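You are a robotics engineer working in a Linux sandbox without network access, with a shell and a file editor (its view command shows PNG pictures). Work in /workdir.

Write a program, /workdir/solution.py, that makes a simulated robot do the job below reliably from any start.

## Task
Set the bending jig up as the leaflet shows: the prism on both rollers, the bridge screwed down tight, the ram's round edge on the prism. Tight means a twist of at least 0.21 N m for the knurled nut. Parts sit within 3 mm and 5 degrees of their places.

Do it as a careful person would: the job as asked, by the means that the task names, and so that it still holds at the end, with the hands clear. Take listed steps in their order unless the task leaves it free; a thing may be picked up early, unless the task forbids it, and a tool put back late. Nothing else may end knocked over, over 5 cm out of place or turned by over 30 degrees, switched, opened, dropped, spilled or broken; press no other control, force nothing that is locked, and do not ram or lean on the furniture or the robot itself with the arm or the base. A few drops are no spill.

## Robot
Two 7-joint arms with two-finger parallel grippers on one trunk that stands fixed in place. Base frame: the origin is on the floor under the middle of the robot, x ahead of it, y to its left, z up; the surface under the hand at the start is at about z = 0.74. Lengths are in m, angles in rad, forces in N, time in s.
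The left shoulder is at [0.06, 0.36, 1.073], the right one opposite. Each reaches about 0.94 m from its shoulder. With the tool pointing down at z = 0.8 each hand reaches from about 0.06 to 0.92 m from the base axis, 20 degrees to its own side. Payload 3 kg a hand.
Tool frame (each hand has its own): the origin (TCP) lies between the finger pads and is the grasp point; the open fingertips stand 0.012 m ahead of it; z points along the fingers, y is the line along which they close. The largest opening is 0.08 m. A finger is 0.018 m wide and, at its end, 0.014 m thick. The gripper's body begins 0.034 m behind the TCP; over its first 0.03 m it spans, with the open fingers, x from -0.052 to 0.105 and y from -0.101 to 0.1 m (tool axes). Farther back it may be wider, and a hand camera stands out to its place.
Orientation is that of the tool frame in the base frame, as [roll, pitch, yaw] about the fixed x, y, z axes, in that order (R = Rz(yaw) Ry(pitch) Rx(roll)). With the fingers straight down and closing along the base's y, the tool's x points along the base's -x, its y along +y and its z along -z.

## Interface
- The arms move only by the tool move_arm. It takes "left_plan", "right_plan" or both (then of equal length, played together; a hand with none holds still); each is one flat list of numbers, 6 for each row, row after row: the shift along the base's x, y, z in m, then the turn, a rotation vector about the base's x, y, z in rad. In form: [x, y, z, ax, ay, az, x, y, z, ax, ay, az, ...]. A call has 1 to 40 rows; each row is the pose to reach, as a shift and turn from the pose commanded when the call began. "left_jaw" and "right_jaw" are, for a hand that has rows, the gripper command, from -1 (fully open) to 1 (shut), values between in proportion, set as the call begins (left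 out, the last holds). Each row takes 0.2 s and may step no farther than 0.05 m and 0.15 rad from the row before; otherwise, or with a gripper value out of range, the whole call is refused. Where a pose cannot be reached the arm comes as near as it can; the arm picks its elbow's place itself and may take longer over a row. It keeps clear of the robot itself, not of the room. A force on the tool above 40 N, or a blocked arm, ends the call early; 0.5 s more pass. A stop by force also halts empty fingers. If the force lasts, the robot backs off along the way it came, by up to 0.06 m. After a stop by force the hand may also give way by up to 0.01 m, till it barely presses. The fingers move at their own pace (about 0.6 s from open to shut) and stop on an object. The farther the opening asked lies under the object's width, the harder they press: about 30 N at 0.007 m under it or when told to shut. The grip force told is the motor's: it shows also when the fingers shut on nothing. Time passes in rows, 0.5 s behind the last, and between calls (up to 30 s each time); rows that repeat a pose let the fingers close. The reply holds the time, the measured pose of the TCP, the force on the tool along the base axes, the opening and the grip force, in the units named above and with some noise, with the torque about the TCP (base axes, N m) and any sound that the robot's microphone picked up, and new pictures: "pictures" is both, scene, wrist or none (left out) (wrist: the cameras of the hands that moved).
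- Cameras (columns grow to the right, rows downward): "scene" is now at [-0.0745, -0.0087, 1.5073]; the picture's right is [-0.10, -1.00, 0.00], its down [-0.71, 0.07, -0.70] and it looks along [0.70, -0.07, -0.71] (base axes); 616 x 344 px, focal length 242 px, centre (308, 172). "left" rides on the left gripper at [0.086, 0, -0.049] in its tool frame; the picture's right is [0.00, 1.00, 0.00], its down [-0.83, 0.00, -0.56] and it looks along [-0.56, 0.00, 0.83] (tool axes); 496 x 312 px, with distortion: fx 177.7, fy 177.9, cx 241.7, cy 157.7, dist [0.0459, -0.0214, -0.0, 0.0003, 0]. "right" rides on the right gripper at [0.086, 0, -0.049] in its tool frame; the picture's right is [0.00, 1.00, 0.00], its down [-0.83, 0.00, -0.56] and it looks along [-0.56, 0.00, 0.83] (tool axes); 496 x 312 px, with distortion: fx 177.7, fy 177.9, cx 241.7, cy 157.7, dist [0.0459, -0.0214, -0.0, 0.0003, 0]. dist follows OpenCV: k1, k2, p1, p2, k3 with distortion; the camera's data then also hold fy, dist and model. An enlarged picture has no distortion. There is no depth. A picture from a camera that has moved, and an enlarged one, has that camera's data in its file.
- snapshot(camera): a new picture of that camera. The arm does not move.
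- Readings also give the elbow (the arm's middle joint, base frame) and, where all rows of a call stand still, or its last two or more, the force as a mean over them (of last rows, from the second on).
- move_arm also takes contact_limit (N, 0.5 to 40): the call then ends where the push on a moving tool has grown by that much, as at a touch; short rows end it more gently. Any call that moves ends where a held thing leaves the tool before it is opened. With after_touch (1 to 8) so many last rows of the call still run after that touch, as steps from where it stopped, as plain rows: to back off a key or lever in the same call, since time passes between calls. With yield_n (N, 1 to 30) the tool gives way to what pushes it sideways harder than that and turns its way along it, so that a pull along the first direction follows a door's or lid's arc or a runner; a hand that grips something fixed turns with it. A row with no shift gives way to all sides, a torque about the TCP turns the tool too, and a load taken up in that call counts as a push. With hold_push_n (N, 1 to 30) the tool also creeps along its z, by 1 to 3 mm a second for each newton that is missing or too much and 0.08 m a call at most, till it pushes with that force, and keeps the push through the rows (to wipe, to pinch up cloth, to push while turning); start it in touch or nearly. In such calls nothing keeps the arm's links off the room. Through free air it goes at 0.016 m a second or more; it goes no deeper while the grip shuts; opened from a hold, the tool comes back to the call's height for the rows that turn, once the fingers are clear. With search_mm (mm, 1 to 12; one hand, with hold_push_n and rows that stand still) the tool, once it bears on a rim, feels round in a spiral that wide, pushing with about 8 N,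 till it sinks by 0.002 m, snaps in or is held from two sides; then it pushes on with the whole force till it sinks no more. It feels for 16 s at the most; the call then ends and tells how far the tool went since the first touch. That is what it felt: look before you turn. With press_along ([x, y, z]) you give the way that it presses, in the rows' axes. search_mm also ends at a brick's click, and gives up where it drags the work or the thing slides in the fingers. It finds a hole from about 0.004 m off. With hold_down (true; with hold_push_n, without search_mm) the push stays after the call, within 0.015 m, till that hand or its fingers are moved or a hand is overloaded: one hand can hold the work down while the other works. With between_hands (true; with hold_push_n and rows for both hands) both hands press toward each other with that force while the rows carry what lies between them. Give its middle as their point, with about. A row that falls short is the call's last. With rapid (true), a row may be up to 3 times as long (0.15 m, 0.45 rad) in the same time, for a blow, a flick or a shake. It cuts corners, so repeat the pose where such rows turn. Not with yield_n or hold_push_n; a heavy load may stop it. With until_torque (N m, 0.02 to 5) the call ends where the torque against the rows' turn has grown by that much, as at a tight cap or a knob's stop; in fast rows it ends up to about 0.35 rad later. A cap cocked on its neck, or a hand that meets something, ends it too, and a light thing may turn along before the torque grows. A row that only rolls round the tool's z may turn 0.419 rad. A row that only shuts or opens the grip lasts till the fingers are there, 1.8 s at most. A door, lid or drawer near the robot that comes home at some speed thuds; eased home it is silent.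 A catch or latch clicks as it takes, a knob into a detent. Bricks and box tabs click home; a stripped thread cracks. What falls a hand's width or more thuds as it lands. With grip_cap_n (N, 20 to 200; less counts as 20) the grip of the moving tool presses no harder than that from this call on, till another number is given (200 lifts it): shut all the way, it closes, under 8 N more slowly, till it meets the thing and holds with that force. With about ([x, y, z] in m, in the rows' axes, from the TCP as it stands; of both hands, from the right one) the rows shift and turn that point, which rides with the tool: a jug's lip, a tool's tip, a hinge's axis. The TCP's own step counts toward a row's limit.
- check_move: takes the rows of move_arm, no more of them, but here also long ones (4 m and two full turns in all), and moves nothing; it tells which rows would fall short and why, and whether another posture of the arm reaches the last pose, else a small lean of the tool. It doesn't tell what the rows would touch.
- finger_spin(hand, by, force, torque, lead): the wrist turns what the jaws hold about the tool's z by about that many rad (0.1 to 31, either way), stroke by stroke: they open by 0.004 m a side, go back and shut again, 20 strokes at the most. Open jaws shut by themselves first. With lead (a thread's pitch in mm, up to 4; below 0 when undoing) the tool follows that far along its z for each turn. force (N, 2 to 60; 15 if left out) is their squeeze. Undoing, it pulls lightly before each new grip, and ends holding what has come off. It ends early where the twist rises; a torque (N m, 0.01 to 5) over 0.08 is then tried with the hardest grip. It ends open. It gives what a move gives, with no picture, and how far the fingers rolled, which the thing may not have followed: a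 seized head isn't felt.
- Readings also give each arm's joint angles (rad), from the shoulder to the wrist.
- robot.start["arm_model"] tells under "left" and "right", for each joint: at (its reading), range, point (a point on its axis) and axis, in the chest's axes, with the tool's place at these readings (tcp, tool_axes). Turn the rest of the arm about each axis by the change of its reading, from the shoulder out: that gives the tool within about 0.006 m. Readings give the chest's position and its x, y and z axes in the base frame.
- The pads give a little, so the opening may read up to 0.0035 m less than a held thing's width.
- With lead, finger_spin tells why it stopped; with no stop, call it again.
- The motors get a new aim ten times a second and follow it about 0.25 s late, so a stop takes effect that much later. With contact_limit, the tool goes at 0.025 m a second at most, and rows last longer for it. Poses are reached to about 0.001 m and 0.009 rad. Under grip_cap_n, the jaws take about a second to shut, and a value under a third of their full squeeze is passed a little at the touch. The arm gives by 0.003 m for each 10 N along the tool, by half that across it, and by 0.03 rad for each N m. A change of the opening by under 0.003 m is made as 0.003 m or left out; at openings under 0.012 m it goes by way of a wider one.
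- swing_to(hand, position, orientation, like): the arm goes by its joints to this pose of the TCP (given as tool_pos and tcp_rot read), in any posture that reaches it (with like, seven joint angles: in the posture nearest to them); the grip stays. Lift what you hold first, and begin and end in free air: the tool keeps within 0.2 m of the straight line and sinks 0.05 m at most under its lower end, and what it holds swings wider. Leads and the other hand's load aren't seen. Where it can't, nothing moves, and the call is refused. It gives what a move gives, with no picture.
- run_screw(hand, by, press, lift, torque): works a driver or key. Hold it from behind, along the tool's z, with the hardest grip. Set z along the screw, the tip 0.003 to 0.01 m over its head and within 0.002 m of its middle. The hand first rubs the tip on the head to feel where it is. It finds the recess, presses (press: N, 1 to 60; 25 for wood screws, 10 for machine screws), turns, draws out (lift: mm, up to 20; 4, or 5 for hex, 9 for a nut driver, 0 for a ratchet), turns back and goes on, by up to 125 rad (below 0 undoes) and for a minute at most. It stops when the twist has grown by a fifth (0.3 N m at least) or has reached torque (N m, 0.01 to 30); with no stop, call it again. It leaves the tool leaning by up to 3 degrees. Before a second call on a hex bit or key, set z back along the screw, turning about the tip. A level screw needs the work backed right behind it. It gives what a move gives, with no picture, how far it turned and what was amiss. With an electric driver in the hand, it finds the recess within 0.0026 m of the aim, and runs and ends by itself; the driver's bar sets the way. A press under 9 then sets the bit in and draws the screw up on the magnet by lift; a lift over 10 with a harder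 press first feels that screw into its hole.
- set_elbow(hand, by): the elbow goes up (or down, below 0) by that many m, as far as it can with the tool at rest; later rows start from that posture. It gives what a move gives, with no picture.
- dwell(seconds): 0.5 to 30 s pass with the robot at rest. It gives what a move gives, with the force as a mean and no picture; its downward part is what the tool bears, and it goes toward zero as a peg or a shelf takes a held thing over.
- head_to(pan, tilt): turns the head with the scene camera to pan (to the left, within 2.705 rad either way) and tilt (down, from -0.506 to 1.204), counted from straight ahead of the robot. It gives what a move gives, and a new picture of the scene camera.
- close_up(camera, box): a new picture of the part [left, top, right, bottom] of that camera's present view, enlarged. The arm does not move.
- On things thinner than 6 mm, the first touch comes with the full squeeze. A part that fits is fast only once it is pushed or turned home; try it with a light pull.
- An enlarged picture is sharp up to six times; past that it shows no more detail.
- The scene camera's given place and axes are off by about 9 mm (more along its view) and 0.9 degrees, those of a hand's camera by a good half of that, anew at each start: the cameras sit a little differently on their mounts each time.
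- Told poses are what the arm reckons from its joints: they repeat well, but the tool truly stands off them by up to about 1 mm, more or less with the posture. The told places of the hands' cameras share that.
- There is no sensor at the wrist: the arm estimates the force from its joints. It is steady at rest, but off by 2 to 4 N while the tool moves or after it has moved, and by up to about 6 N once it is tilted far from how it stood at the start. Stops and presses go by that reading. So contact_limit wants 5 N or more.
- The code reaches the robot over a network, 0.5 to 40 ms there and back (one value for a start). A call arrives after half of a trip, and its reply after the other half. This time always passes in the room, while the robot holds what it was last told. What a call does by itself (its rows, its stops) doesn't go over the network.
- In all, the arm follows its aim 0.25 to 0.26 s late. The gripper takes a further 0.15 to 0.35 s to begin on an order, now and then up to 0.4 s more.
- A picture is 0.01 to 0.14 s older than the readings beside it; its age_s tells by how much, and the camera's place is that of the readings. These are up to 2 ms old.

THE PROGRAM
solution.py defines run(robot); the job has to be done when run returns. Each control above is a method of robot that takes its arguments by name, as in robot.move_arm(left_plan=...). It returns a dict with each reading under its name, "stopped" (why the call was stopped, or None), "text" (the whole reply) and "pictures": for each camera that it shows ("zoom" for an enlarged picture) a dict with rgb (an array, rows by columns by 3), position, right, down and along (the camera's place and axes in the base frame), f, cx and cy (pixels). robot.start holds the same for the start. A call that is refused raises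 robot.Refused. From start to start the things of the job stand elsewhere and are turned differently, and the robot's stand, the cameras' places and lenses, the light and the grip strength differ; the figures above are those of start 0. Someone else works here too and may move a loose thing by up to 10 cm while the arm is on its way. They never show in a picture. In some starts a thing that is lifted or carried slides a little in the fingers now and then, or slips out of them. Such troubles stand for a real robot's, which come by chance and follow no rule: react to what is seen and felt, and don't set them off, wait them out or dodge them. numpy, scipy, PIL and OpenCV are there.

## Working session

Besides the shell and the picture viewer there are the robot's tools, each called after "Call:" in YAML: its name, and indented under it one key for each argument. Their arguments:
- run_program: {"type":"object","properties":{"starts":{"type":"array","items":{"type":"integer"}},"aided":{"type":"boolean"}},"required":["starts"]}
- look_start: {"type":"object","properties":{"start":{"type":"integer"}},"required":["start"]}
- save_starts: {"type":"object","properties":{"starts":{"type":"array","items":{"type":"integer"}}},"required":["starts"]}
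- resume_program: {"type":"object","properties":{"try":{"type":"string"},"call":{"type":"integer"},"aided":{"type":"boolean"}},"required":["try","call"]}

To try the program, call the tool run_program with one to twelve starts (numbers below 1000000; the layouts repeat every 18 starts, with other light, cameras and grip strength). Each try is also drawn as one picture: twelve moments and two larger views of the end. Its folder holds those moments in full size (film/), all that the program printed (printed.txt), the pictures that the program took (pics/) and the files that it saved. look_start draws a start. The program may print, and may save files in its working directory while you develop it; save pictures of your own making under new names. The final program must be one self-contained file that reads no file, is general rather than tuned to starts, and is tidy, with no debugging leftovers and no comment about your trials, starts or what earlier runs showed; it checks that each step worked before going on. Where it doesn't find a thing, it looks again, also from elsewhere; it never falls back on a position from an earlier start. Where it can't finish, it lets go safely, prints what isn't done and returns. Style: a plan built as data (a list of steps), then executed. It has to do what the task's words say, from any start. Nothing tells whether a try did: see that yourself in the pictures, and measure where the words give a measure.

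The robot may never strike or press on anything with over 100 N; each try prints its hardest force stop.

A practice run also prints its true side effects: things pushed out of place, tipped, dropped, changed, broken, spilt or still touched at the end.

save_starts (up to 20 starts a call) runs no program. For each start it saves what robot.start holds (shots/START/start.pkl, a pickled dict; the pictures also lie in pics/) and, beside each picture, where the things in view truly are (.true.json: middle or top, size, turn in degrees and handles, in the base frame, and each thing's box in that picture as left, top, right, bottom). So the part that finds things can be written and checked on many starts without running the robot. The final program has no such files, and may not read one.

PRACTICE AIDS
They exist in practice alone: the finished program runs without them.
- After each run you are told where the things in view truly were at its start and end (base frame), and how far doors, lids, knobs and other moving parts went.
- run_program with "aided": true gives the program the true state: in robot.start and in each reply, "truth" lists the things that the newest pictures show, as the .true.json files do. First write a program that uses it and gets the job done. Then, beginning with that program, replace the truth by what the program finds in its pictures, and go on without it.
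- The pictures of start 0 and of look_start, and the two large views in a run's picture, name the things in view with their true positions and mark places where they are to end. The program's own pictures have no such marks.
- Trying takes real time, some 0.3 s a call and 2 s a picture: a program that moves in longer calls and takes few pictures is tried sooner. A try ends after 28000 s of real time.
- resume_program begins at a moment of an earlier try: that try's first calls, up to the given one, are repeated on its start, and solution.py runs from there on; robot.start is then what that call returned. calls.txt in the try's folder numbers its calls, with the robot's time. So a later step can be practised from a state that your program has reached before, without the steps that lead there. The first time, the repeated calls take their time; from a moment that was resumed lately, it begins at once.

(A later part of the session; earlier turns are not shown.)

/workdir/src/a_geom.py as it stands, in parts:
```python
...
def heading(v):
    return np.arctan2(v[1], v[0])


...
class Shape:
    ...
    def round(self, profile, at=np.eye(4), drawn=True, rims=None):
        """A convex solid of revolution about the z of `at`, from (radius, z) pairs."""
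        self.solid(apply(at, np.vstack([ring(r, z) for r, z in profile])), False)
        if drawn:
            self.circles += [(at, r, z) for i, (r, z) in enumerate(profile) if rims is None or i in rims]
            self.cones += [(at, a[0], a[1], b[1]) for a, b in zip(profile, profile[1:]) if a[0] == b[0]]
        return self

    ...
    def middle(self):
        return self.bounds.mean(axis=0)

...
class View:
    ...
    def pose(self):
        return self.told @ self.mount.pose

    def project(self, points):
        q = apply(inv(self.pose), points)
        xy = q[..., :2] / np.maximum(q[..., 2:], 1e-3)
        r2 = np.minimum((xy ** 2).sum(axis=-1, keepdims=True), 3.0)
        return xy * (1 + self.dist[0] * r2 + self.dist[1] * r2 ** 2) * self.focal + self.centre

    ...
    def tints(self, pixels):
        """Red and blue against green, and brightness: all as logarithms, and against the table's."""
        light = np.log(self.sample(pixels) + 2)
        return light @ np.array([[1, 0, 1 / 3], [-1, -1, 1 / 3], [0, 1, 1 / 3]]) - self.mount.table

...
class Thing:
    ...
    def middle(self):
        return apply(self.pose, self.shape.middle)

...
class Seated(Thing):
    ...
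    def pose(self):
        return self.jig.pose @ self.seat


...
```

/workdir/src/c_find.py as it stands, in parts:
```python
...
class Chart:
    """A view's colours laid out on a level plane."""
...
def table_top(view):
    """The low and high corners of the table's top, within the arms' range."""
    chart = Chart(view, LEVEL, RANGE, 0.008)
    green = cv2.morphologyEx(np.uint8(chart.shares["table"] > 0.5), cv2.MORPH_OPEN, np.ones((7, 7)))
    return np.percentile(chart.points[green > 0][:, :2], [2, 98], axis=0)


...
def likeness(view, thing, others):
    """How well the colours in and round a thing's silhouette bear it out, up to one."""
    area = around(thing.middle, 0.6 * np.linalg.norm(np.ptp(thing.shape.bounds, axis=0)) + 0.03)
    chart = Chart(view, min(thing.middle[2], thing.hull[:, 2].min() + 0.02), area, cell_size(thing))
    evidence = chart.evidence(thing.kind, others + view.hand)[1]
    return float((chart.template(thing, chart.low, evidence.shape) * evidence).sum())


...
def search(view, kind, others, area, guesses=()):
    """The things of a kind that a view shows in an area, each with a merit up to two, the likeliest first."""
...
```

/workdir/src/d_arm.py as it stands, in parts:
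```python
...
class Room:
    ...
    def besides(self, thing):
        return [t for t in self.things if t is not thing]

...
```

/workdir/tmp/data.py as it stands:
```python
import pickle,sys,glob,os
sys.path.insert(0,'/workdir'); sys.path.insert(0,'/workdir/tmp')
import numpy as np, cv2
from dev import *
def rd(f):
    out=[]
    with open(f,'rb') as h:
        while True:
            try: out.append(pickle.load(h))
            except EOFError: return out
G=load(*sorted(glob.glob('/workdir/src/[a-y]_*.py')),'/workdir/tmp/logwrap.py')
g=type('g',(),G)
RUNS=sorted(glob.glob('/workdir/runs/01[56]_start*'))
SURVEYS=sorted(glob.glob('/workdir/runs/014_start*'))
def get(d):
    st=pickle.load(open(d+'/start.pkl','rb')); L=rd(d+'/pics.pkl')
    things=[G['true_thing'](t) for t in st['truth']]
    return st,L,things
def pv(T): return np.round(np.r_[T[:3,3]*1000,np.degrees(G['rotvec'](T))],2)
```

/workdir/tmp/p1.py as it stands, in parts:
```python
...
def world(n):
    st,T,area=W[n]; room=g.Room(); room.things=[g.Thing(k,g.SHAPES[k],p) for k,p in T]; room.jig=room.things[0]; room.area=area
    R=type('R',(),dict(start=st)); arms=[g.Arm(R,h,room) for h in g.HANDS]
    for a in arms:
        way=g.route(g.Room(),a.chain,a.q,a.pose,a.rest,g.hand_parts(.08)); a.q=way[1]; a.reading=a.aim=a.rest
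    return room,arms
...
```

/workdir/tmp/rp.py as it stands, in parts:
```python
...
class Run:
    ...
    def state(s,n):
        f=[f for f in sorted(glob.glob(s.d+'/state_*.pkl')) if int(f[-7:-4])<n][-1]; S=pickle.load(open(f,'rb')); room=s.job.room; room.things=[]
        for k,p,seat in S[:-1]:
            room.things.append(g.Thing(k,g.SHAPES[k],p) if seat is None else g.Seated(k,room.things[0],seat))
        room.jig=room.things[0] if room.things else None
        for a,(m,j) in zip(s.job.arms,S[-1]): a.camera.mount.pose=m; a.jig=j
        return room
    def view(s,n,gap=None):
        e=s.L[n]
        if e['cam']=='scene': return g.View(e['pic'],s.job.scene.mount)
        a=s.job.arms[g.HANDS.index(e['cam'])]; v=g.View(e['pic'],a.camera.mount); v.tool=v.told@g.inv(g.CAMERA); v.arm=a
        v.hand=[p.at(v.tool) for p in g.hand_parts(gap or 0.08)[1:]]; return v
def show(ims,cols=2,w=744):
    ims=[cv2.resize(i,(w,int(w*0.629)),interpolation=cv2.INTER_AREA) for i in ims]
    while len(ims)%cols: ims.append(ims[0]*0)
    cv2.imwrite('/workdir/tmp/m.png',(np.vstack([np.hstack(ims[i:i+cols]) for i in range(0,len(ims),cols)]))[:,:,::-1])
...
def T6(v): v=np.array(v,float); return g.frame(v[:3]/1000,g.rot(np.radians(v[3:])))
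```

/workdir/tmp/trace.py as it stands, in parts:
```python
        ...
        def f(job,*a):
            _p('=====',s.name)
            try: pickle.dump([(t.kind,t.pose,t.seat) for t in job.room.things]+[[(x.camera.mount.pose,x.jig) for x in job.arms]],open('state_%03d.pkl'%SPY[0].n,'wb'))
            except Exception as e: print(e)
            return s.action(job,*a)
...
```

Call:
run_program:
  starts: [0,2,6,7]
  aided: true

```text
start 0: the program ran to its end; ended at 797 s after 452 calls; force stops 0; side effects: none; picture: runs/018_start0/film.png
truly, at the start (base frame, m): support roller middle [0.646, 0.282, 0.761], turned -101.0 degrees; support roller middle [0.635, 0.222, 0.761], turned -101.0 degrees; concrete prism middle [0.63, -0.34, 0.76], turned 69.0 degrees; blue bridge middle [0.751, -0.205, 0.749], turned 106.0 degrees; loading ram middle [0.535, -0.081, 0.75], turned -71.0 degrees; knurled nut middle [0.53, 0.081, 0.747], turned -88.0 degrees; knurled nut middle [0.815, 0.137, 0.747], turned 62.0 degrees; parts board middle [0.675, 0.245, 0.75], turned -101.0 degrees; wooden holder middle [0.793, -0.3, 0.754], turned -90.0 degrees; bending jig base middle [0.758, -0.01, 0.81], turned -90.0 degrees
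truly, at the end (base frame, m): support roller middle [0.758, 0.04, 0.78], turned -90.0 degrees; support roller middle [0.758, -0.06, 0.78], turned -90.0 degrees; concrete prism middle [0.758, -0.01, 0.805], turned 91.0 degrees; blue bridge middle [0.759, -0.01, 0.854], turned 90.0 degrees; loading ram middle [0.759, -0.009, 0.863], turned 90.0 degrees; knurled nut middle [0.806, -0.01, 0.87], turned -118.0 degrees; knurled nut middle [0.71, -0.01, 0.87], turned 0.0 degrees
 [535.5, -81.2, 749.5] yaw -72 tilt 84 err [0.5, -0.2, -0.5] tilt 84 
 419  733  measure_load [0.95] [-60.4, -0.6, 7.8, -132.7, -0.3, -121.1] err [-0.1, -0.2, -0.2] tilt 84 
 419  733 take True gap 43.9 
stand the ram on the prism: the ram can't be put down the way it lies in the hand
 419  733 recover > 
 420  734  set_down > 
   [422 t=742] STOP stopped in row 14 (right hand): the force on the tool changed by as much as was asked; the commanded pose now lies on the row's line, as far along as 
 422  742   move False {'contact_limit': 8.0} rows 14 at [508.6, -90.7, 754.0] yaw 30 lean 1 short 4.9 mm 0.01 F [-2.7  0.4 -4. ] T [-0.21 -0.25  0.09] q [ 0.81  0.57 -0.22  2.25  0.36  0.36 -0.24] 
 425  746  set_down done 
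 428  756  survey 
      board [680.8, 247.8, 750.0] yaw -102 tilt 0 
      holder [784.1, -298.4, 754.0] yaw 90 tilt 0 
      ram [527.1, -78.1, 749.7] yaw -151 tilt 84 err [-0.9, 0.9, -0.3] tilt 84 
 428  756 recover done 
 428  756 ===== stand the ram on the prism
 428  756 choose_grip right [507.8, -88.7, 755.3] yaw 29 lean 1 > [757.6, -13.7, 888.6] yaw -90 lean 85 op 64 {} 
 431  763  measure True [0.88] ram [527.1, -80.1, 749.6] yaw -150 tilt 84 err [-0.9, -1.1, -0.4] tilt 84 
 431  763 hover True 
 434  767  measure True [0.87, 0.88] ram [527.0, -80.1, 749.8] yaw -150 tilt 84 err [-1.0, -1.1, -0.2] tilt 84 
 438  772  measure_load [0.87] [-61.0, -0.7, 8.7, -132.6, -0.6, -121.4] err [-0.2, -0.4, -0.3] tilt 84 
 438  772 take True gap 43.9 
 441  779   measure_load [0.88] [-61.0, -0.8, 8.8, -132.7, -0.8, -121.1] err [0.3, -0.8, -0.3] tilt 1 
 441  779   measure_jig [0.67, 0.89, 0.83, 0.65, 1.0, 0.72, 0.71, 0.62] d [0.7, 1.2, 0.3, -0.0, 0.0, -0.1] err [0.8, -0.9, 0.3] tilt 0 tool [757.7, -13.1, 941.6] yaw -89 lean 85 
 443  780   measure_load [0.88] [-61.0, -0.9, 8.9, -132.7, -0.9, -121.1] err [-0.4, -0.8, -0.7] tilt 0 
 443  780   measure_jig [0.0, 0.92, 0.84, 0.82, 1.0, 0.72, 0.71, 1.0] d [0.3, 1.0, 0.1, -0.0, 0.1, -0.2] err [0.6, -0.5, 0.1] tilt 0 tool [758.9, -14.2, 930.2] yaw -89 lean 85 
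 444  781  aim [758.9, -13.9, 889.2] yaw -89 lean 85 
 446  787 insert [759.3, -13.9, 889.7] yaw -89 lean 85 F [-3.3 -2.1 -3.9] 
 451  792  measure_jig [0.91, 0.81, 0.83, 0.9, 0.99, 0.98, 0.89, 0.67] d [0.7, 1.9, 0.3, 0.3, -0.1, -0.3] err [1.2, -0.8, 0.3] tilt 0 tool [758.7, -13.6, 940.2] yaw -89 lean 85 
 451  792  misfit 1.4 mm 0.3 deg [ 0.6  0.7 -1.1] sup [0.86, 0.94] 
 451  792 inspect True 
 451  792 ===== take the hands clear
The jig is set up.

start 2: the program ran to its end; ended at 618 s after 360 calls; force stops 0; side effects: none; picture: runs/018_start2/film.png
truly, at the start (base frame, m): support roller middle [0.586, 0.299, 0.761], turned -105.0 degrees; support roller middle [0.57, 0.239, 0.761], turned -105.0 degrees; concrete prism middle [0.431, -0.095, 0.76], turned 49.0 degrees; blue bridge middle [0.567, -0.286, 0.749], turned -65.0 degrees; loading ram middle [0.722, -0.158, 0.75], turned -151.0 degrees; knurled nut middle [0.652, 0.328, 0.752], turned 175.0 degrees; knurled nut middle [0.639, -0.097, 0.747], turned 94.0 degrees; parts board middle [0.612, 0.26, 0.75], turned -105.0 degrees; wooden holder middle [0.693, -0.25, 0.754], turned -90.0 degrees; bending jig base middle [0.658, 0.04, 0.81], turned -90.0 degrees; leaflet middle [0.853, 0.144, 0.873], turned -91.0 degrees
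truly, at the end (base frame, m): support roller middle [0.658, -0.01, 0.78], turned -90.0 degrees; support roller middle [0.658, 0.09, 0.78], turned -90.0 degrees; concrete prism middle [0.659, 0.04, 0.805], turned 90.0 degrees; blue bridge middle [0.659, 0.04, 0.854], turned -90.0 degrees; loading ram middle [0.658, 0.04, 0.863], turned 90.0 degrees; knurled nut middle [0.61, 0.04, 0.87], turned 54.0 degrees; knurled nut middle [0.706, 0.04, 0.87], turned 59.0 degrees; parts board middle [0.612, 0.26, 0.75], turned -105.0 degrees
, -0.5, 121.2] err [1.5, 1.1, 1.3] tilt 1 
 326  546   measure_jig [0.0, 0.76, 0.21, 0.35, 1.0, 0.72, 0.4, 0.17] d [-0.1, 0.9, 0.6, 0.0, -0.0, 0.5] err [2.3, 0.3, 0.6] tilt 0 tool [659.8, 35.8, 930.3] yaw -89 lean 85 
stand the ram on the prism: the ram doesn't come to rest over its seat
 327  547 recover > 
 328  549  set_down > 
   [330 t=560] STOP stopped in row 14 (right hand): the force on the tool changed by as much as was asked; the commanded pose now lies on the row's line, as far along as 
 330  560   move False {'contact_limit': 8.0} rows 14 at [444.6, 24.0, 753.9] yaw 45 lean 1 short 3.8 mm 0.00 F [-0.4 -3.3 -2.2] T [0.34 0.01 0.19] q [ 0.34  0.64  0.39  2.16 -0.56  0.45  0.4 ] 
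 333  564  set_down done 
 336  574  survey 
      board [616.0, 268.4, 750.0] yaw -106 tilt 0 err [4.0, 8.4, 0.0] tilt 0
      holder [693.5, -253.5, 754.0] yaw 90 tilt 0 
      ram [460.6, 44.8, 749.7] yaw -135 tilt 84 err [0.6, 4.8, -0.3] tilt 84 
 336  574 recover done 
 336  574 ===== stand the ram on the prism
 336  574 choose_grip right [445.0, 29.2, 755.3] yaw 45 lean 1 > [660.3, 36.9, 889.2] yaw -89 lean 85 op 64 {} 
 339  583  measure True [0.76] ram [460.6, 40.2, 749.4] yaw -134 tilt 84 err [0.6, 0.2, -0.6] tilt 84 
 339  583 hover True 
 342  587  measure True [0.7, 0.88] ram [460.6, 40.3, 749.2] yaw -134 tilt 84 err [0.6, 0.3, -0.8] tilt 84 
 346  592  measure_load [0.96] [-60.8, -0.1, 9.6, -132.6, 0.2, -121.7] err [1.2, 0.3, -1.0] tilt 84 
 346  592 take True gap 44.0 
 349  600   measure_load [0.83] [-60.6, -0.1, 9.5, -132.7, 0.2, -121.7] err [0.8, 1.1, 1.6] tilt 0 
 349  600   measure_jig [0.5, 0.56, 0.89, 0.77, 1.0, 0.72, 0.86, 0.97] d [-1.1, 0.5, 0.9, -0.0, -0.0, 0.0] err [1.9, 1.3, 0.9] tilt 0 tool [659.9, 34.8, 941.2] yaw -89 lean 85 
 351  601   measure_load [0.85] [-60.6, -0.2, 9.6, -132.7, 0.2, -121.6] err [1.1, 0.4, 1.2] tilt 1 
 351  601   measure_jig [0.0, 0.81, 0.35, 0.69, 1.0, 0.68, 0.86, 0.57] d [-0.4, 0.5, 1.4, -0.0, -0.1, -0.2] err [1.9, 0.8, 1.4] tilt 0 tool [660.4, 37.2, 930.8] yaw -90 lean 85 
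 352  602  aim [660.2, 36.6, 890.2] yaw -90 lean 85 
 354  607 insert [660.0, 37.2, 890.1] yaw -90 lean 85 F [-0.7 -1.2 -0.6] 
 359  612  measure_jig [0.92, 0.25, 0.37, 0.47, 0.71, 0.62, 0.66, 0.55] d [-0.3, 1.7, 2.3, 0.3, 0.3, -0.2] err [2.7, 0.1, 2.3] tilt 0 tool [660.2, 37.3, 940.7] yaw -90 lean 85 
 359  612  misfit 1.4 mm 1.1 deg [-0.1  0.8 -1.1] sup [0.89, 0.92] 
 359  612 inspect True 
 359  612 ===== take the hands clear
The jig is set up.

start 6: the program ran to its end; ended at 378 s after 224 calls; force stops 0; side effects: none; picture: runs/018_start6/film.png
truly, at the start (base frame, m): support roller middle [0.725, 0.157, 0.761], turned -87.0 degrees; support roller middle [0.728, 0.095, 0.761], turned -87.0 degrees; concrete prism middle [0.623, -0.101, 0.76], turned -78.0 degrees; blue bridge middle [0.548, -0.275, 0.749], turned -138.0 degrees; loading ram middle [0.812, -0.295, 0.75], turned 126.0 degrees; knurled nut middle [0.845, 0.143, 0.75], turned -76.0 degrees; knurled nut middle [0.632, 0.077, 0.747], turned 93.0 degrees; bending jig base middle [0.758, -0.11, 0.81], turned -90.0 degrees; wooden holder middle [0.793, -0.4, 0.754], turned -90.0 degrees; parts board middle [0.761, 0.128, 0.75], turned -87.0 degrees
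truly, at the end (base frame, m): support roller middle [0.758, -0.06, 0.78], turned -90.0 degrees; support roller middle [0.758, -0.16, 0.78], turned -90.0 degrees; concrete prism middle [0.758, -0.11, 0.805], turned -90.0 degrees; blue bridge middle [0.758, -0.11, 0.854], turned -90.0 degrees; loading ram middle [0.812, -0.295, 0.75], turned 126.0 degrees; knurled nut middle [0.845, 0.143, 0.75], turned -76.0 degrees; knurled nut middle [0.806, -0.11, 0.87], turned 50.0 degrees
 amount asked; the commanded pose is now the measured one
 210  350 move False {'until_torque': 0.25} rows 37 at [806.6, -110.2, 878.9] yaw -145 lean 0 short 0.8 mm 1.30 F [ 1.1  0.4 -0.3] T [0.11 0.11 0.06] q [ 0.06  1.09  0.5   0.94 -0.48  1.21 -3.25] 
 216  356  measure_jig [0.78, 0.77] d [0.5, 0.8, 0.2, 0.0, 0.1, -0.1] err [1.1, 0.2, 0.2] tilt 0 tool [806.4, -109.5, 918.9] yaw 138 lean 0 
 216  356  misfit 0.4 mm 0.8 deg [-0.3  0.2  0.2] sup [1.0, 0.99] 
 216  356 inspect True 
 216  356 ===== set a nut on the near post
 216  356 choose_grip NONE 
 216  356 choose_grip NONE 
set a nut on the near post: the nut can't be reached
 216  356 recover > 
 220  364  survey 
      board [765.7, 126.8, 750.0] yaw -87 tilt 0 
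      holder [788.2, -394.3, 754.0] yaw 87 tilt 0 
      ram [807.2, -291.0, 749.7] yaw 134 tilt 84 err [-4.8, 4.0, -0.3] tilt 84
      nut [837.8, 141.1, 759.7] yaw -30 tilt 49 err [-7.2, -1.9, 9.7] tilt 38 
 220  364 recover done 
 220  364 ===== set a nut on the near post
 220  364 choose_grip NONE 
 220  364 choose_grip NONE 
set a nut on the near post: the nut can't be reached
 220  364 recover > 
 222  370  survey 
      board [767.0, 126.4, 750.0] yaw -88 tilt 0 
      holder [787.8, -394.2, 754.0] yaw 88 tilt 0 
      ram [807.0, -291.0, 749.7] yaw 134 tilt 84 err [-5.0, 4.0, -0.3] tilt 84
      nut [837.3, 141.5, 759.7] yaw -30 tilt 49 err [-7.7, -1.5, 9.7] tilt 38 
 222  370 recover done 
 222  370 ===== set a nut on the near post
 222  370 choose_grip NONE 
 222  370 choose_grip NONE 
set a nut on the near post: the nut can't be reached
 222  370 recover > 
 223  370  survey 
      board [767.1, 126.4, 750.0] yaw -88 tilt 0 
      holder [787.7, -394.1, 754.0] yaw 88 tilt 0 
      ram [806.8, -290.9, 749.7] yaw 134 tilt 84 err [-5.2, 4.1, -0.3] tilt 84
      nut [836.8, 141.7, 759.7] yaw -30 tilt 49 err [-8.2, -1.3, 9.7] tilt 38 
 223  370 recover done 
 223  370 ===== set a nut on the near post
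 223  370 choose_grip NONE 
 223  370 choose_grip NONE 
set a nut on the near post: the nut can't be reached
 223  370 recover > 
 224  370  survey 
      board [767.1, 126.3, 750.0] yaw -88 tilt 0 
      holder [787.6, -394.1, 754.0] yaw 88 tilt 0 
      ram [806.7, -290.9, 749.7] yaw 134 tilt 84 err [-5.3, 4.1, -0.3] tilt 84
      nut [836.7, 141.8, 759.7] yaw -30 tilt 49 err [-8.3, -1.2, 9.7] tilt 38 
 224  370 recover done 
Not done: set a nut on the near post; screw the near nut tight; stand the ram on the prism; take the hands clear

start 7: the program ran to its end; ended at 645 s after 391 calls; force stops 0; side effects: none; picture: runs/018_start7/film.png
truly, at the start (base frame, m): support roller middle [0.676, 0.234, 0.761], turned -81.0 degrees; support roller middle [0.686, 0.174, 0.761], turned -81.0 degrees; concrete prism middle [0.625, -0.239, 0.76], turned -38.0 degrees; blue bridge middle [0.461, -0.289, 0.749], turned 37.0 degrees; loading ram middle [0.768, -0.218, 0.75], turned 62.0 degrees; knurled nut middle [0.431, 0.034, 0.747], turned 140.0 degrees; knurled nut middle [0.661, 0.092, 0.747], turned -124.0 degrees; parts board middle [0.716, 0.209, 0.75], turned -81.0 degrees; wooden holder middle [0.693, -0.35, 0.754], turned -90.0 degrees; bending jig base middle [0.658, -0.06, 0.81], turned -90.0 degrees
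truly, at the end (base frame, m): support roller middle [0.658, -0.01, 0.78], turned -90.0 degrees; support roller middle [0.658, -0.111, 0.78], turned -90.0 degrees; concrete prism middle [0.658, -0.061, 0.805], turned 90.0 degrees; blue bridge middle [0.658, -0.06, 0.854], turned 90.0 degrees; loading ram middle [0.658, -0.059, 0.863], turned 90.0 degrees; knurled nut middle [0.706, -0.06, 0.87], turned 94.0 degrees; knurled nut middle [0.61, -0.06, 0.87], turned -149.0 degrees; wooden holder middle [0.693, -0.35, 0.754], turned -90.0 degrees
] 
 351  575 inspect True 
 351  575 ===== stand the ram on the prism
 351  575 choose_grip NONE 
 351  575 choose_grip right [768.0, -215.8, 757.5] yaw 61 lean 6 > [520.0, -297.4, 757.5] yaw 90 lean 6 op 64 {'rough': True} 
 355  585  measure True [0.93] ram [767.7, -219.0, 749.6] yaw 62 tilt 84 err [-0.3, -1.0, -0.4] tilt 84 
 355  585 hover True 
 358  590  measure True [0.94, 0.92] ram [767.6, -218.7, 749.4] yaw 63 tilt 84 err [-0.4, -0.7, -0.6] tilt 84 
 362  595  measure_load [0.99] [42.3, -0.1, 7.3, -0.1, -90.4, -0.1] err [0.1, -1.0, 0.2] tilt 84 
 362  595 take True gap 43.9 
 362  595 set_down > 
   [364 t=601] STOP stopped in row 14 (right hand): the force on the tool changed by as much as was asked; the commanded pose now lies on the row's line, as far along as 
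 364  601  move False {'contact_limit': 8.0} rows 14 at [519.9, -296.6, 756.9] yaw 89 lean 5 short 5.0 mm 0.01 F [-0.8  0.4 -2.8] T [-0.1  -0.27  0.04] q [-2.18 -0.63  2.44  2.37  1.16  0.53 -2.29] 
 367  606 set_down done 
 367  606 choose_grip right [520.0, -278.0, 755.3] yaw -90 lean 1 > [658.0, -64.0, 888.6] yaw -90 lean 85 op 64 {} 
 370  612  measure True [0.93] ram [520.2, -298.8, 749.6] yaw 89 tilt 84 err [0.2, 0.2, -0.4] tilt 84 
 370  612 hover True 
 373  616  measure True [0.89, 0.91] ram [520.2, -298.8, 749.6] yaw 89 tilt 84 err [0.2, 0.2, -0.4] tilt 84 
 377  621  measure_load [0.91] [-60.9, 0.4, 8.5, 132.2, -0.4, 121.9] err [-0.8, -0.5, -0.5] tilt 84 
 377  621 take True gap 43.9 
 380  627   measure_load [0.87] [-60.7, 0.3, 8.4, 132.3, -0.2, 121.8] err [-0.0, -0.4, 0.2] tilt 0 
 380  627   measure_jig [0.0, 0.77, 0.9, 0.37, 0.0, 0.83, 0.78, 0.44] d [0.5, -0.4, 0.7, 0.0, 0.0, 0.0] err [-0.4, -1.1, 0.7] tilt 0 tool [658.2, -63.8, 941.7] yaw -91 lean 85 
 382  628   measure_load [0.85] [-60.7, 0.3, 8.3, 132.1, -0.3, 121.8] err [-0.6, -1.5, 0.2] tilt 0 
 382  628   measure_jig [0.0, 0.64, 0.79, 0.65, 0.0, 0.78, 0.78, 0.29] d [0.6, -0.4, 0.3, 0.0, 0.0, 0.1] err [-0.4, -1.1, 0.3] tilt 0 tool [657.3, -64.8, 930.7] yaw -90 lean 85 
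 383  629  aim [657.6, -64.5, 889.0] yaw -90 lean 85 
 385  635 insert [657.6, -64.5, 888.9] yaw -90 lean 85 F [-3.4 -1.5 -2. ] 
 390  639  measure_jig [0.83, 0.8, 0.71, 0.81, 0.99, 0.87, 0.99, 0.56] d [0.8, -0.1, 0.9, 0.0, -0.1, 0.0] err [-0.1, -1.2, 0.9] tilt 0 tool [657.5, -64.6, 938.9] yaw -91 lean 85 
 390  639  misfit 1.4 mm 1.3 deg [-0.1  0.9 -1.2] sup [0.92, 0.87] 
 390  639 inspect True 
 390  639 ===== take the hands clear
The jig is set up.
```

```bash
cd /workdir; cat > tmp/odd.sh <<'EOF'
# odd.sh RUNPREFIX : the irregular lines of traced runs
for d in /workdir/runs/$1*; do echo "#### $(basename $d) $(tail -1 $d/printed.txt | cut -c1-100) $(grep -E '^ *[0-9]+ +[0-9]+ ' $d/printed.txt | tail -1 | cut -c1-10)"; grep -nE "^[a-zA-Z]|(hover|take|inspect|measure) False|NONE|rough|relax|HEARD|move False \{\}|cpu|Error|contact_limit': (15|20)" $d/printed.txt | grep -v "jig is set up" | cut -c1-${2:-170}; done
EOF
sh tmp/odd.sh 018 220
```

```text
#### 018_start0 The jig is set up.  451  792 
22:  22   64 hover False 
25:  25   67 hover False 
86: 103  166 hover False 
179: 318  557 hover False 
223:stand the ram on the prism: the ram can't be put down the way it lies in the hand
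#### 018_start2 The jig is set up.  359  612 
18:      roller [567.0, 240.4, 760.7] yaw 75 tilt 0 err [-3.0, 1.4, -0.3] tilt 90 (cpu 11)
92: 124  189 hover False 
133: 213  349 hover False 
136: 216  354 hover False 
139: 219  358 hover False 
194:stand the ram on the prism: the ram doesn't come to rest over its seat
#### 018_start6 Not done: set a nut on the near post; screw the near nut tight; stand the ram on the prism; take the  224  370 
38:  46  103 hover False 
76:  99  174  measure False [0.04] bridge [548.0, -274.0, 749.1] yaw 42 tilt 0 err [-74.0, -15.0, 0.1] tilt 0 
77: 100  176 take False gap 51.8 
80: 103  177 hover False 
138: 216  356 choose_grip NONE 
139: 216  356 choose_grip NONE 
140:set a nut on the near post: the nut can't be reached
149: 220  364 choose_grip NONE 
150: 220  364 choose_grip NONE 
151:set a nut on the near post: the nut can't be reached
160: 222  370 choose_grip NONE 
161: 222  370 choose_grip NONE 
162:set a nut on the near post: the nut can't be reached
171: 223  370 choose_grip NONE 
172: 223  370 choose_grip NONE 
173:set a nut on the near post: the nut can't be reached
181:Not done: set a nut on the near post; screw the near nut tight; stand the ram on the prism; take the hands clear
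#### 018_start7 The jig is set up.  390  639 
27:   [30 t=75] HEARD thud
28:  30   75   move False {} rows 16 at [670.5, 144.7, 889.9] yaw 7 lean 0 short 265.9 mm 0.11 F [-0.3  0.7  0.1] T [ 0.    0.19 -0.04] q [ 0.45  0.52 -0.12  1.82  0.09  0.81  0.4 ] 
29:lay the right roller in its saddle: the left arm stopped on its way (stopped in row 5 (left hand): the held thing left the tool; the commanded pose is now the measured one)
45:  42   98 hover False 
48:  45  100 hover False 
69:  70  126 choose_grip NONE 
70:  70  126 choose_grip left [664.0, 200.3, 773.2] yaw 45 lean 1 > [499.8, 199.8, 757.5] yaw -15 lean 1 op 45 {'rough': True} 
72:  73  136 hover False 
75:  76  138 hover False 
76:  76  138 choose_grip NONE 
77:  76  138 choose_grip left [670.6, 202.2, 773.2] yaw -21 lean 0 > [500.0, 200.0, 757.5] yaw -15 lean 0 op 45 {'rough': True} 
81:  86  155 take False gap 44.9 
84:  89  158 hover False 
87:  92  161 hover False 
153: 176  266 hover False 
196: 267  435 hover False 
234: 351  575 choose_grip NONE 
235: 351  575 choose_grip right [768.0, -215.8, 757.5] yaw 61 lean 6 > [520.0, -297.4, 757.5] yaw 90 lean 6 op 64 {'rough': True} 
```

```bash
cd /workdir; awk '/===== stand the ram/{c++} c==1' runs/018_start2/printed.txt | cut -c1-200 | head -24; head -18 runs/018_start2/printed.txt | cut -c1-150;  head -8 runs/018_start0/printed.txt | cut -c1-150
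```

```text
 304  515 ===== stand the ram on the prism
 304  515 choose_grip right [704.6, -168.6, 755.3] yaw 30 lean 1 > [658.0, 35.9, 888.8] yaw -90 lean 85 op 64 {} 
 308  525  measure True [0.88] ram [723.1, -158.8, 749.7] yaw -150 tilt 84 err [1.1, -0.8, -0.3] tilt 84 
 308  525 hover True 
 311  530  measure True [0.89, 0.86] ram [723.1, -158.7, 749.4] yaw -150 tilt 85 err [1.1, -0.7, -0.6] tilt 84 
 315  534  measure_load [0.88] [-61.2, 0.3, 8.6, 132.2, -0.5, 121.6] err [1.1, -0.2, -0.0] tilt 84 
 315  534 take True gap 44.0 
 318  542   measure_load [0.87] [-61.1, 0.4, 8.6, 132.2, -0.5, 121.3] err [1.6, 0.9, 1.7] tilt 0 
 318  542   measure_jig [1.0, 0.43, 0.55, 0.67, 1.0, 0.3, 0.35, 0.19] d [0.5, 0.8, 0.1, -0.0, 0.0, 0.4] err [2.2, -0.3, 0.1] tilt 0 tool [659.7, 36.5, 941.7] yaw -89 lean 85 
 320  543   measure_load [0.88] [-61.1, 0.5, 8.6, 132.2, -0.5, 121.3] err [1.4, 0.7, 1.7] tilt 1 
 320  543   measure_jig [0.0, 0.67, 0.81, 0.93, 1.0, 0.74, 0.87, 0.63] d [-1.2, 0.5, 1.1, -0.0, -0.0, -0.0] err [1.9, 1.4, 1.1] tilt 0 tool [660.6, 36.3, 929.6] yaw -90 lean 85 
 322  544   measure_load [0.86] [-61.2, 0.5, 8.6, 132.2, -0.5, 121.2] err [1.6, 1.4, 1.3] tilt 1 
 322  544   measure_jig [0.0, 0.51, 0.51, 0.59, 1.0, 0.43, 0.33, 0.07] d [1.2, 0.5, 0.0, 0.0, 0.0, 0.3] err [1.9, -1.1, 0.0] tilt 0 tool [660.0, 38.2, 931.3] yaw -90 lean 85 
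 324  545   measure_load [0.87] [-61.1, 0.5, 8.6, 132.2, -0.5, 121.2] err [1.5, 0.7, 1.3] tilt 1 
 324  545   measure_jig [0.0, 0.32, 0.47, 0.24, 1.0, 0.43, 0.33, 0.07] d [0.7, 0.3, -0.0, -0.0, 0.0, 0.1] err [1.7, -0.5, -0.0] tilt 0 tool [660.8, 35.6, 930.2] yaw -90 lean 85 
 326  546   measure_load [0.86] [-61.1, 0.5, 8.6, 132.2, -0.5, 121.2] err [1.5, 1.1, 1.3] tilt 1 
 326  546   measure_jig [0.0, 0.76, 0.21, 0.35, 1.0, 0.72, 0.4, 0.17] d [-0.1, 0.9, 0.6, 0.0, -0.0, 0.5] err [2.3, 0.3, 0.6] tilt 0 tool [659.8, 35.8, 930.3] yaw -89 lean 85 
stand the ram on the prism: the ram doesn't come to rest over its seat
 327  547 recover > 
 328  549  set_down > 
   [330 t=560] STOP stopped in row 14 (right hand): the force on the tool changed by as much as was asked; the commanded pose now lies on the row's line, as far along as 
 330  560   move False {'contact_limit': 8.0} rows 14 at [444.6, 24.0, 753.9] yaw 45 lean 1 short 3.8 mm 0.00 F [-0.4 -3.3 -2.2] T [0.34 0.01 0.19] q [ 0.34  0.64  0.39  2.16 -0.56  0.45  0.4 ] 
 333  564  set_down done 
 336  574  survey 
   0    0 ===== find the things
   3    5 survey 
      jig [670.2, 53.1, 810.0] yaw 90 tilt 0 err [12.2, 13.1, 0.0] tilt 0
      leaflet [868.0, 153.5, 872.5] yaw 88 tilt 0 err [15.0, 9.5, -0.5] tilt 0 
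   9   18 calibrate [0.72 0.78 0.79] mount [-1.4, -1.6, -8.7, 0.1, -0.0, 0.0] jig jig [657.9, 39.8, 810.0] yaw -90 tilt 0 err [-0.1, -0.2, 0.0] tilt 0
  16   38 calibrate [0.78 0.76 0.79] mount [-4.8, 1.4, -4.4, 0.0, -0.0, 0.1] jig jig [659.4, 40.2, 810.0] yaw -89 tilt 0 err [1.4, 0.2, 0.0] tilt 0 
  18   49 calibrate [0.73] mount [2.5, 0.7, 1.1, -0.2, 0.6, 0.0] jig jig [659.4, 40.2, 810.0] yaw -89 tilt 0 err [1.4, 0.2, 0.0] tilt 0 
  24   65 survey 
      board [615.9, 268.3, 750.0] yaw -104 tilt 0 err [3.9, 8.3, 0.0] tilt 0
      holder [693.2, -254.2, 754.0] yaw 90 tilt 0 
      bridge [564.6, -288.9, 749.0] yaw 115 tilt 0 err [-2.4, -2.9, -0.0] tilt 0
      nut [640.1, -97.9, 747.5] yaw 0 tilt 0 err [1.1, -0.9, 0.5] tilt 0
      nut [659.1, 335.3, 752.2] yaw 60 tilt 51 err [7.1, 7.3, 0.2] tilt 53
      leaflet [856.6, 139.4, 872.5] yaw 87 tilt 0 err [3.6, -4.6, -0.5] tilt 0
      prism [432.3, -92.5, 760.0] yaw 52 tilt 0 err [1.3, 2.5, 0.0] tilt 0
      ram [725.1, -160.6, 749.7] yaw -150 tilt 84 err [3.1, -2.6, -0.3] tilt 84
      roller [584.5, 298.4, 760.7] yaw 75 tilt 0 err [-1.5, -0.6, -0.3] tilt 90
      roller [567.0, 240.4, 760.7] yaw 75 tilt 0 err [-3.0, 1.4, -0.3] tilt 90 (cpu 11)
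   0    0 ===== find the things
   3    5 survey 
      jig [758.8, -4.1, 810.0] yaw 89 tilt 0 err [0.8, 5.9, 0.0] tilt 0
      leaflet [1001.3, 19.4, 872.5] yaw 75 tilt 0  
   9   17 calibrate [0.78 0.83 0.83] mount [-2.3, -5.2, 2.1, 0.3, -0.1, 0.0] jig jig [758.2, -10.9, 810.0] yaw -90 tilt 0 err [0.2, -0.9, 0.0] tilt 0 
  16   40 calibrate [0.78 0.79 0.8 ] mount [3.2, 4.4, 0.3, -0.6, -0.1, -0.0] jig jig [757.6, -10.2, 810.0] yaw -90 tilt 0 err [-0.4, -0.2, 0.0] tilt 0
  18   50 calibrate [0.88] mount [1.0, 0.1, 0.8, -0.0, 0.3, -0.1] jig jig [757.6, -10.2, 810.0] yaw -90 tilt 0 err [-0.4, -0.2, 0.0] tilt 0 
  19   50 survey 
```

```bash
cd /workdir/tmp; cat > t2.py <<'EOF'
from rp import *
r=Run('018_start2'); print([(n,e['cam'],e['tag']) for n,e in r.L.items() if n<26]); v=r.view(19); print(v.mount.table, g.table_top(v))
r.job.scene.mount.pose=T6([2.5, 0.7, 1.1, -0.2, 0.6, 0.0]); room=r.state(30)
for t in room.things:
    p=v.project(t.middle[None]); f=g.search(v,t.kind,room.besides(t),g.RANGE); print(t.kind,v.tints(p).round(2),[(round(m,2),round(g.likeness(v,u,room.besides(t)),2)) for m,u in f[:2]])
c=g.Chart(v,.75,g.RANGE,.002); im=np.dstack([c.shares['grey'],c.shares['table'],c.shares['dark']])*255
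show([v.rgb,np.uint8(im.transpose(1,0,2)[::-1,::-1])])
EOF
OMP_NUM_THREADS=1 python3 t2.py;  sed -n 18,92p ../runs/018_start7/printed.txt | cut -c1-200
```

```text
[(3, 'scene', 'survey'), (5, 'left', ''), (7, 'left', ''), (9, 'left', ''), (12, 'right', ''), (14, 'right', ''), (16, 'right', ''), (18, 'scene', ''), (19, 'scene', 'survey'), (20, 'scene', 'survey'), (22, 'left', 'survey'), (24, 'left', 'survey')]
[-0.14303112 -0.09980297  5.06910936] [[ 0.256 -0.596]
 [ 1.072  0.588]]
jig [[ 0.1   0.07 -0.5 ]] [(1.49, 0.75)]
board [[ 0.36 -0.2  -0.38]] [(1.73, 0.87)]
holder [[ 0.3  -0.17 -0.34]] [(1.84, 0.86), (1.01, 0.6)]
bridge [[-0.08  0.29 -0.69]] [(1.87, 0.9)]
nut [[ 0.32 -0.38 -0.5 ]] [(1.65, 0.65)]
nut [[ 0.29 -0.44 -0.05]] [(1.33, 0.59)]
leaflet [[0.16 0.06 0.29]] [(1.16, 0.31), (1.07, 0.42)]
prism [[0.15 0.08 0.21]] [(0.79, 0.37), (0.66, 0.41)]
ram [[ 0.12  0.06 -0.22]] [(0.66, 0.2), (0.53, 0.19)]
roller [[ 0.31 -0.12 -0.47]] [(0.92, 0.25), (0.77, 0.27)]
roller [[ 0.29 -0.11 -0.52]] [(0.92, 0.25), (0.77, 0.27)]
      roller [677.3, 233.1, 760.7] yaw 98 tilt 0 err [1.3, -0.9, -0.3] tilt 90 
  19   50 ===== lay the right roller in its saddle
  19   50 choose_grip left [676.3, 235.2, 769.2] yaw 9 lean 0 > [657.9, -110.5, 788.3] yaw -0 lean 0 op 30 {} 
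  22   65  measure True [0.91] roller [676.5, 234.7, 760.9] yaw 99 tilt 0 err [0.5, 0.7, -0.1] tilt 90 
  22   65 hover True 
  25   70  measure True [0.94, 0.99] roller [677.1, 234.8, 761.3] yaw 99 tilt 0 err [1.1, 0.8, 0.3] tilt 90 
  29   74  measure_load [1.0] [-0.7, -0.0, 13.3, 127.3, 127.2, 0.1] err [0.5, 0.7, -0.4] tilt 90 
  29   74 take True gap 8.5 
   [30 t=75] STOP stopped in row 5 (left hand): the held thing left the tool; the commanded pose is now the measured one
   [30 t=75] HEARD thud
  30   75   move False {} rows 16 at [670.5, 144.7, 889.9] yaw 7 lean 0 short 265.9 mm 0.11 F [-0.3  0.7  0.1] T [ 0.    0.19 -0.04] q [ 0.45  0.52 -0.12  1.82  0.09  0.81  0.4 ] 
lay the right roller in its saddle: the left arm stopped on its way (stopped in row 5 (left hand): the held thing left the tool; the commanded pose is now the measured one)
  30   75 recover > 
  39   93  survey 
      board [718.6, 208.9, 750.0] yaw -81 tilt 0 err [3.6, -1.1, 0.0] tilt 0
      holder [692.6, -349.9, 754.0] yaw 89 tilt 0 err [-0.4, 0.1, 0.0] tilt 0
      prism [624.2, -239.3, 760.0] yaw 142 tilt 0 err [-0.8, -0.3, -0.0] tilt 0
      bridge [460.5, -288.0, 749.0] yaw 37 tilt 0 err [-0.5, 1.0, 0.0] tilt 0
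      ram [767.2, -218.3, 749.7] yaw 61 tilt 84 err [-0.8, -0.3, -0.3] tilt 84
      nut [432.2, 34.3, 747.5] yaw -0 tilt 0 err [1.2, 0.3, 0.5] tilt 0
      nut [663.0, 91.7, 747.5] yaw 0 tilt 0 err [2.0, -0.3, 0.5] tilt 0
      roller [685.6, 174.0, 760.7] yaw 99 tilt 0 err [0.6, -2.0, -0.3] tilt 90
      roller [663.9, 200.5, 760.7] yaw 105 tilt 0 err [-4.1, -0.5, 0.7] tilt 76 
  39   93 recover done 
  39   93 ===== lay the right roller in its saddle
  39   93 choose_grip left [685.6, 174.0, 769.2] yaw 9 lean 0 > [659.0, -109.6, 788.3] yaw 0 lean 0 op 20 {} 
  42   98  measure True [0.88] roller [685.8, 176.6, 761.0] yaw 99 tilt 0 err [0.8, 0.6, -0.0] tilt 90 
  42   98 hover False 
  42   98 choose_grip left [686.3, 173.8, 769.0] yaw 9 lean 20 > [659.0, -109.6, 788.3] yaw 0 lean 0 op 20 {} 
  45  100  measure True [0.93, 0.94] roller [686.6, 176.6, 759.9] yaw 99 tilt 0 err [1.6, 0.6, -1.1] tilt 90 
  45  100 hover False 
  45  100 choose_grip left [687.2, 173.0, 769.8] yaw 9 lean 20 > [659.0, -109.6, 790.3] yaw 0 lean 0 op 20 {} 
  48  102  measure True [0.95, 0.94, 0.94] roller [687.0, 176.7, 759.4] yaw 99 tilt 0 err [2.0, 0.7, -1.6] tilt 90 
  48  102 hover True 
  51  107  measure True [0.91, 0.9, 0.93] roller [685.8, 176.1, 760.8] yaw 99 tilt 0 err [0.8, 0.1, -0.2] tilt 90 
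  55  111  measure_load [1.0] [-0.8, -1.8, 13.4, -116.3, -115.6, -19.4] err [0.9, 0.6, -0.6] tilt 90 
  55  111 take True gap 8.5 
  58  114   measure_load [0.87] [-0.5, -1.8, 13.4, -116.6, -116.2, -20.5] err [0.6, 0.5, 1.2] tilt 90 
  58  114   measure_jig [0.93, 0.74] d [0.1, -1.0, 0.9, 0.1, 0.1, -0.0] err [-0.3, 0.2, 0.9] tilt 0 tool [657.9, -109.4, 812.9] yaw -0 lean 1 
  60  116   measure_load [0.95] [-0.0, -1.8, 13.9, -116.2, -115.3, -18.9] err [0.1, -0.0, 0.8] tilt 90 
  60  116   measure_jig [0.93, 0.69] d [0.1, -0.9, 1.1, 0.2, 0.1, 0.0] err [-0.2, 0.3, 1.1] tilt 0 tool [656.9, -109.0, 803.1] yaw -0 lean 1 
  62  117   measure_load [0.96] [-0.1, -1.8, 14.0, -116.3, -115.4, -19.0] err [0.5, -0.0, 0.6] tilt 90 
  62  117   measure_jig [0.93, 0.69] d [0.0, -0.9, 1.0, 0.1, 0.1, 0.0] err [-0.2, 0.3, 1.0] tilt 0 tool [658.0, -110.0, 802.9] yaw -0 lean 1 
  63  118  aim [657.5, -109.6, 790.0] yaw -0 lean 2 
   [65 t=121] STOP stopped in row 9 (left hand): the force on the tool changed by as much as was asked; the commanded pose now lies on the row's line, as far along as th
  65  121  move False {'contact_limit': 8.0} rows 9 at [658.0, -110.0, 789.6] yaw -0 lean 2 short 3.7 mm 0.00 F [2.1 0.8 1.3] T [0.07 0.21 0.1 ] q [ 0.72  1.03 -0.08  1.19  0.06  0.89  0.65] 
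  65  121 insert [658.0, -110.0, 789.6] yaw -0 lean 2 F [2.1 0.8 1.3] 
  70  126  measure_jig [0.78, 0.95] d [0.0, -0.8, 0.9, 0.3, 0.1, 0.0] err [-0.2, 0.3, 0.9] tilt 0 tool [658.0, -110.1, 839.6] yaw -0 lean 2 
  70  126  misfit 0.5 mm 1.1 deg [-0.1 -0.4  0.3] sup [1.0, 0.93] 
  70  126 inspect True 
  70  126 ===== lay the left roller in its saddle
  70  126 choose_grip NONE 
  70  126 choose_grip left [664.0, 200.3, 773.2] yaw 45 lean 1 > [499.8, 199.8, 757.5] yaw -15 lean 1 op 45 {'rough': True} 
  73  136  measure True [0.75] roller [673.3, 200.8, 760.8] yaw 90 tilt 0 err [5.3, -0.2, 0.8] tilt 76 
  73  136 hover False 
  73  136 choose_grip left [674.2, 202.6, 771.1] yaw -1 lean 11 > [659.7, -9.6, 790.3] yaw 0 lean 5 op 30 {} 
  76  138  measure True [0.76] roller [670.6, 202.2, 760.7] yaw 99 tilt 0 err [2.6, 1.2, 0.7] tilt 76 
  76  138 hover False 
  76  138 choose_grip NONE 
  76  138 choose_grip left [670.6, 202.2, 773.2] yaw -21 lean 0 > [500.0, 200.0, 757.5] yaw -15 lean 0 op 45 {'rough': True} 
  79  144  measure True [0.66, 0.66] roller [670.5, 202.2, 760.6] yaw 101 tilt 0 err [2.5, 1.2, 0.6] tilt 76 
  79  144 hover True 
  82  149  measure True [0.66] roller [672.2, 203.2, 760.7] yaw 107 tilt 0 err [4.2, 2.2, 0.7] tilt 76 
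  86  155 take False gap 44.9 
  86  155 choose_grip left [673.3, 202.0, 769.0] yaw 17 lean 11 > [659.5, -9.6, 788.3] yaw 0 lean 5 op 30 {} 
  89  158  measure True [0.76] roller [672.3, 203.0, 760.9] yaw 70 tilt 0 err [3.3, -1.0, 1.9] tilt 77 
  89  158 hover False 
  89  158 choose_grip left [672.0, 205.0, 771.2] yaw -19 lean 11 > [657.9, -9.6, 790.3] yaw 0 lean 5 op 30 {} 
  92  161  measure True [0.74] roller [673.2, 204.5, 760.8] yaw 78 tilt 0 err [4.2, 0.5, 1.8] tilt 77 
  92  161 hover False 
  92  161 choose_grip left [672.7, 206.5, 771.1] yaw -12 lean 11 > [657.9, -9.6, 790.3] yaw 0 lean 5 op 30 {} 
  95  163  measure True [0.68, 0.75] roller [673.3, 204.2, 760.7] yaw 77 tilt 0 err [4.3, 0.2, 1.7] tilt 77 
  95  163 hover True 
  98  168  measure True [0.62, 0.75, 0.61] roller [673.4, 204.0, 760.5] yaw 77 tilt 0 err [4.4, -0.0, 1.5] tilt 77 
 102  172  measure_load [0.86] [1.8, 0.6, 15.2, 125.4, 126.7, -21.1] err [3.9, 0.6, 1.4] tilt 77 
```

View /workdir/tmp/m.png

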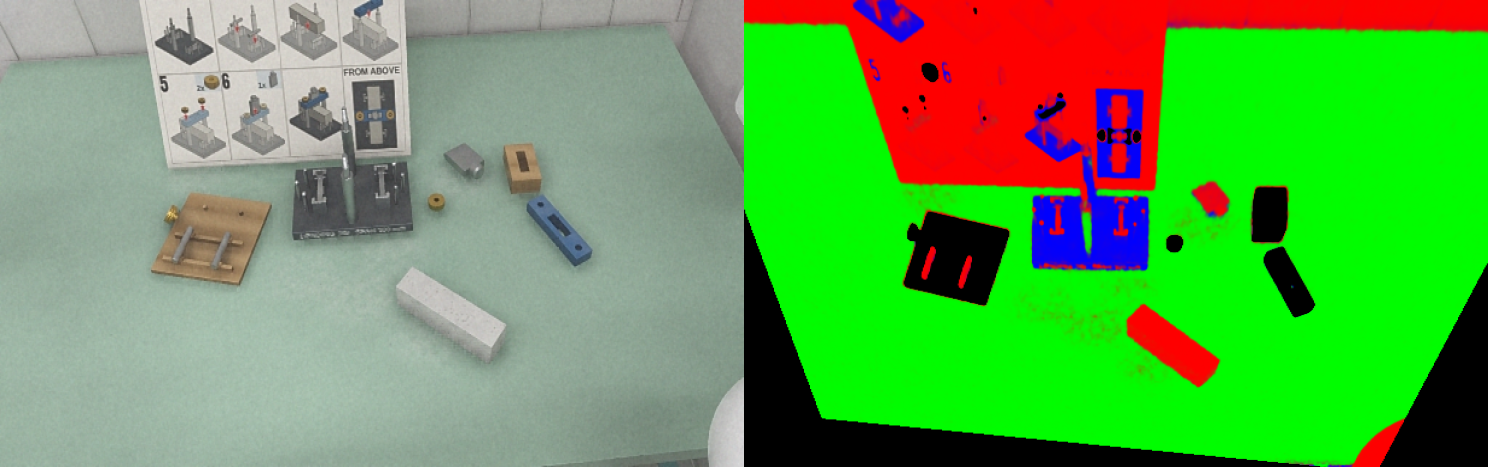

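```bash
cd /workdir/tmp; cat > t3.py <<'EOF'
from rp import *
import p1
ims=[]
for n in (4,5,12,15):
    d=[d for d in RUNS+SURVEYS if int(d[-2:])%18==n][0]; st,L,truth=get(d); im=np.ascontiguousarray([e for e in L if e['tag']=='survey'][0]['pic']['rgb']); cv2.putText(im,str(n),(5,25),0,1,(255,0,0),2); ims.append(im)
    room,arms=p1.world(n); print(n,[(t.kind,np.round(t.middle[:2],3).tolist(),round(np.degrees(g.heading(t.pose[:,2 if t.kind=='ram' else 0])))) for t in room.things if t.kind in('jig','leaflet','holder',{4:'ram',5:'bridge',12:'ram',15:'nut'}[n])],arms[1].chain.shoulder)
show(ims)
EOF
OMP_NUM_THREADS=1 python3 t3.py
```

```text
4 [('jig', [0.658, -0.06], 90), ('leaflet', [0.963, -0.087], 90), ('holder', [0.693, -0.35], 90), ('ram', [0.792, -0.03], 105)] [ 0.0601 -0.3599  1.073 ]
5 [('jig', [0.758, -0.01], 90), ('leaflet', [1.048, -0.021], 95), ('holder', [0.794, -0.3], 90), ('bridge', [0.88, -0.119], 8)] [ 0.059928 -0.359812  1.0732  ]
12 [('jig', [0.709, 0.04], 90), ('leaflet', [0.96, 0.165], 106), ('holder', [0.744, -0.25], 90), ('ram', [0.933, -0.233], 83)] [ 0.060028 -0.359912  1.073   ]
15 [('jig', [0.708, -0.01], 90), ('leaflet', [0.985, 0.078], 85), ('holder', [0.744, -0.3], 90), ('nut', [0.507, 0.163], 0), ('nut', [0.811, -0.046], 0)] [ 0.060128 -0.360012  1.073   ]
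```

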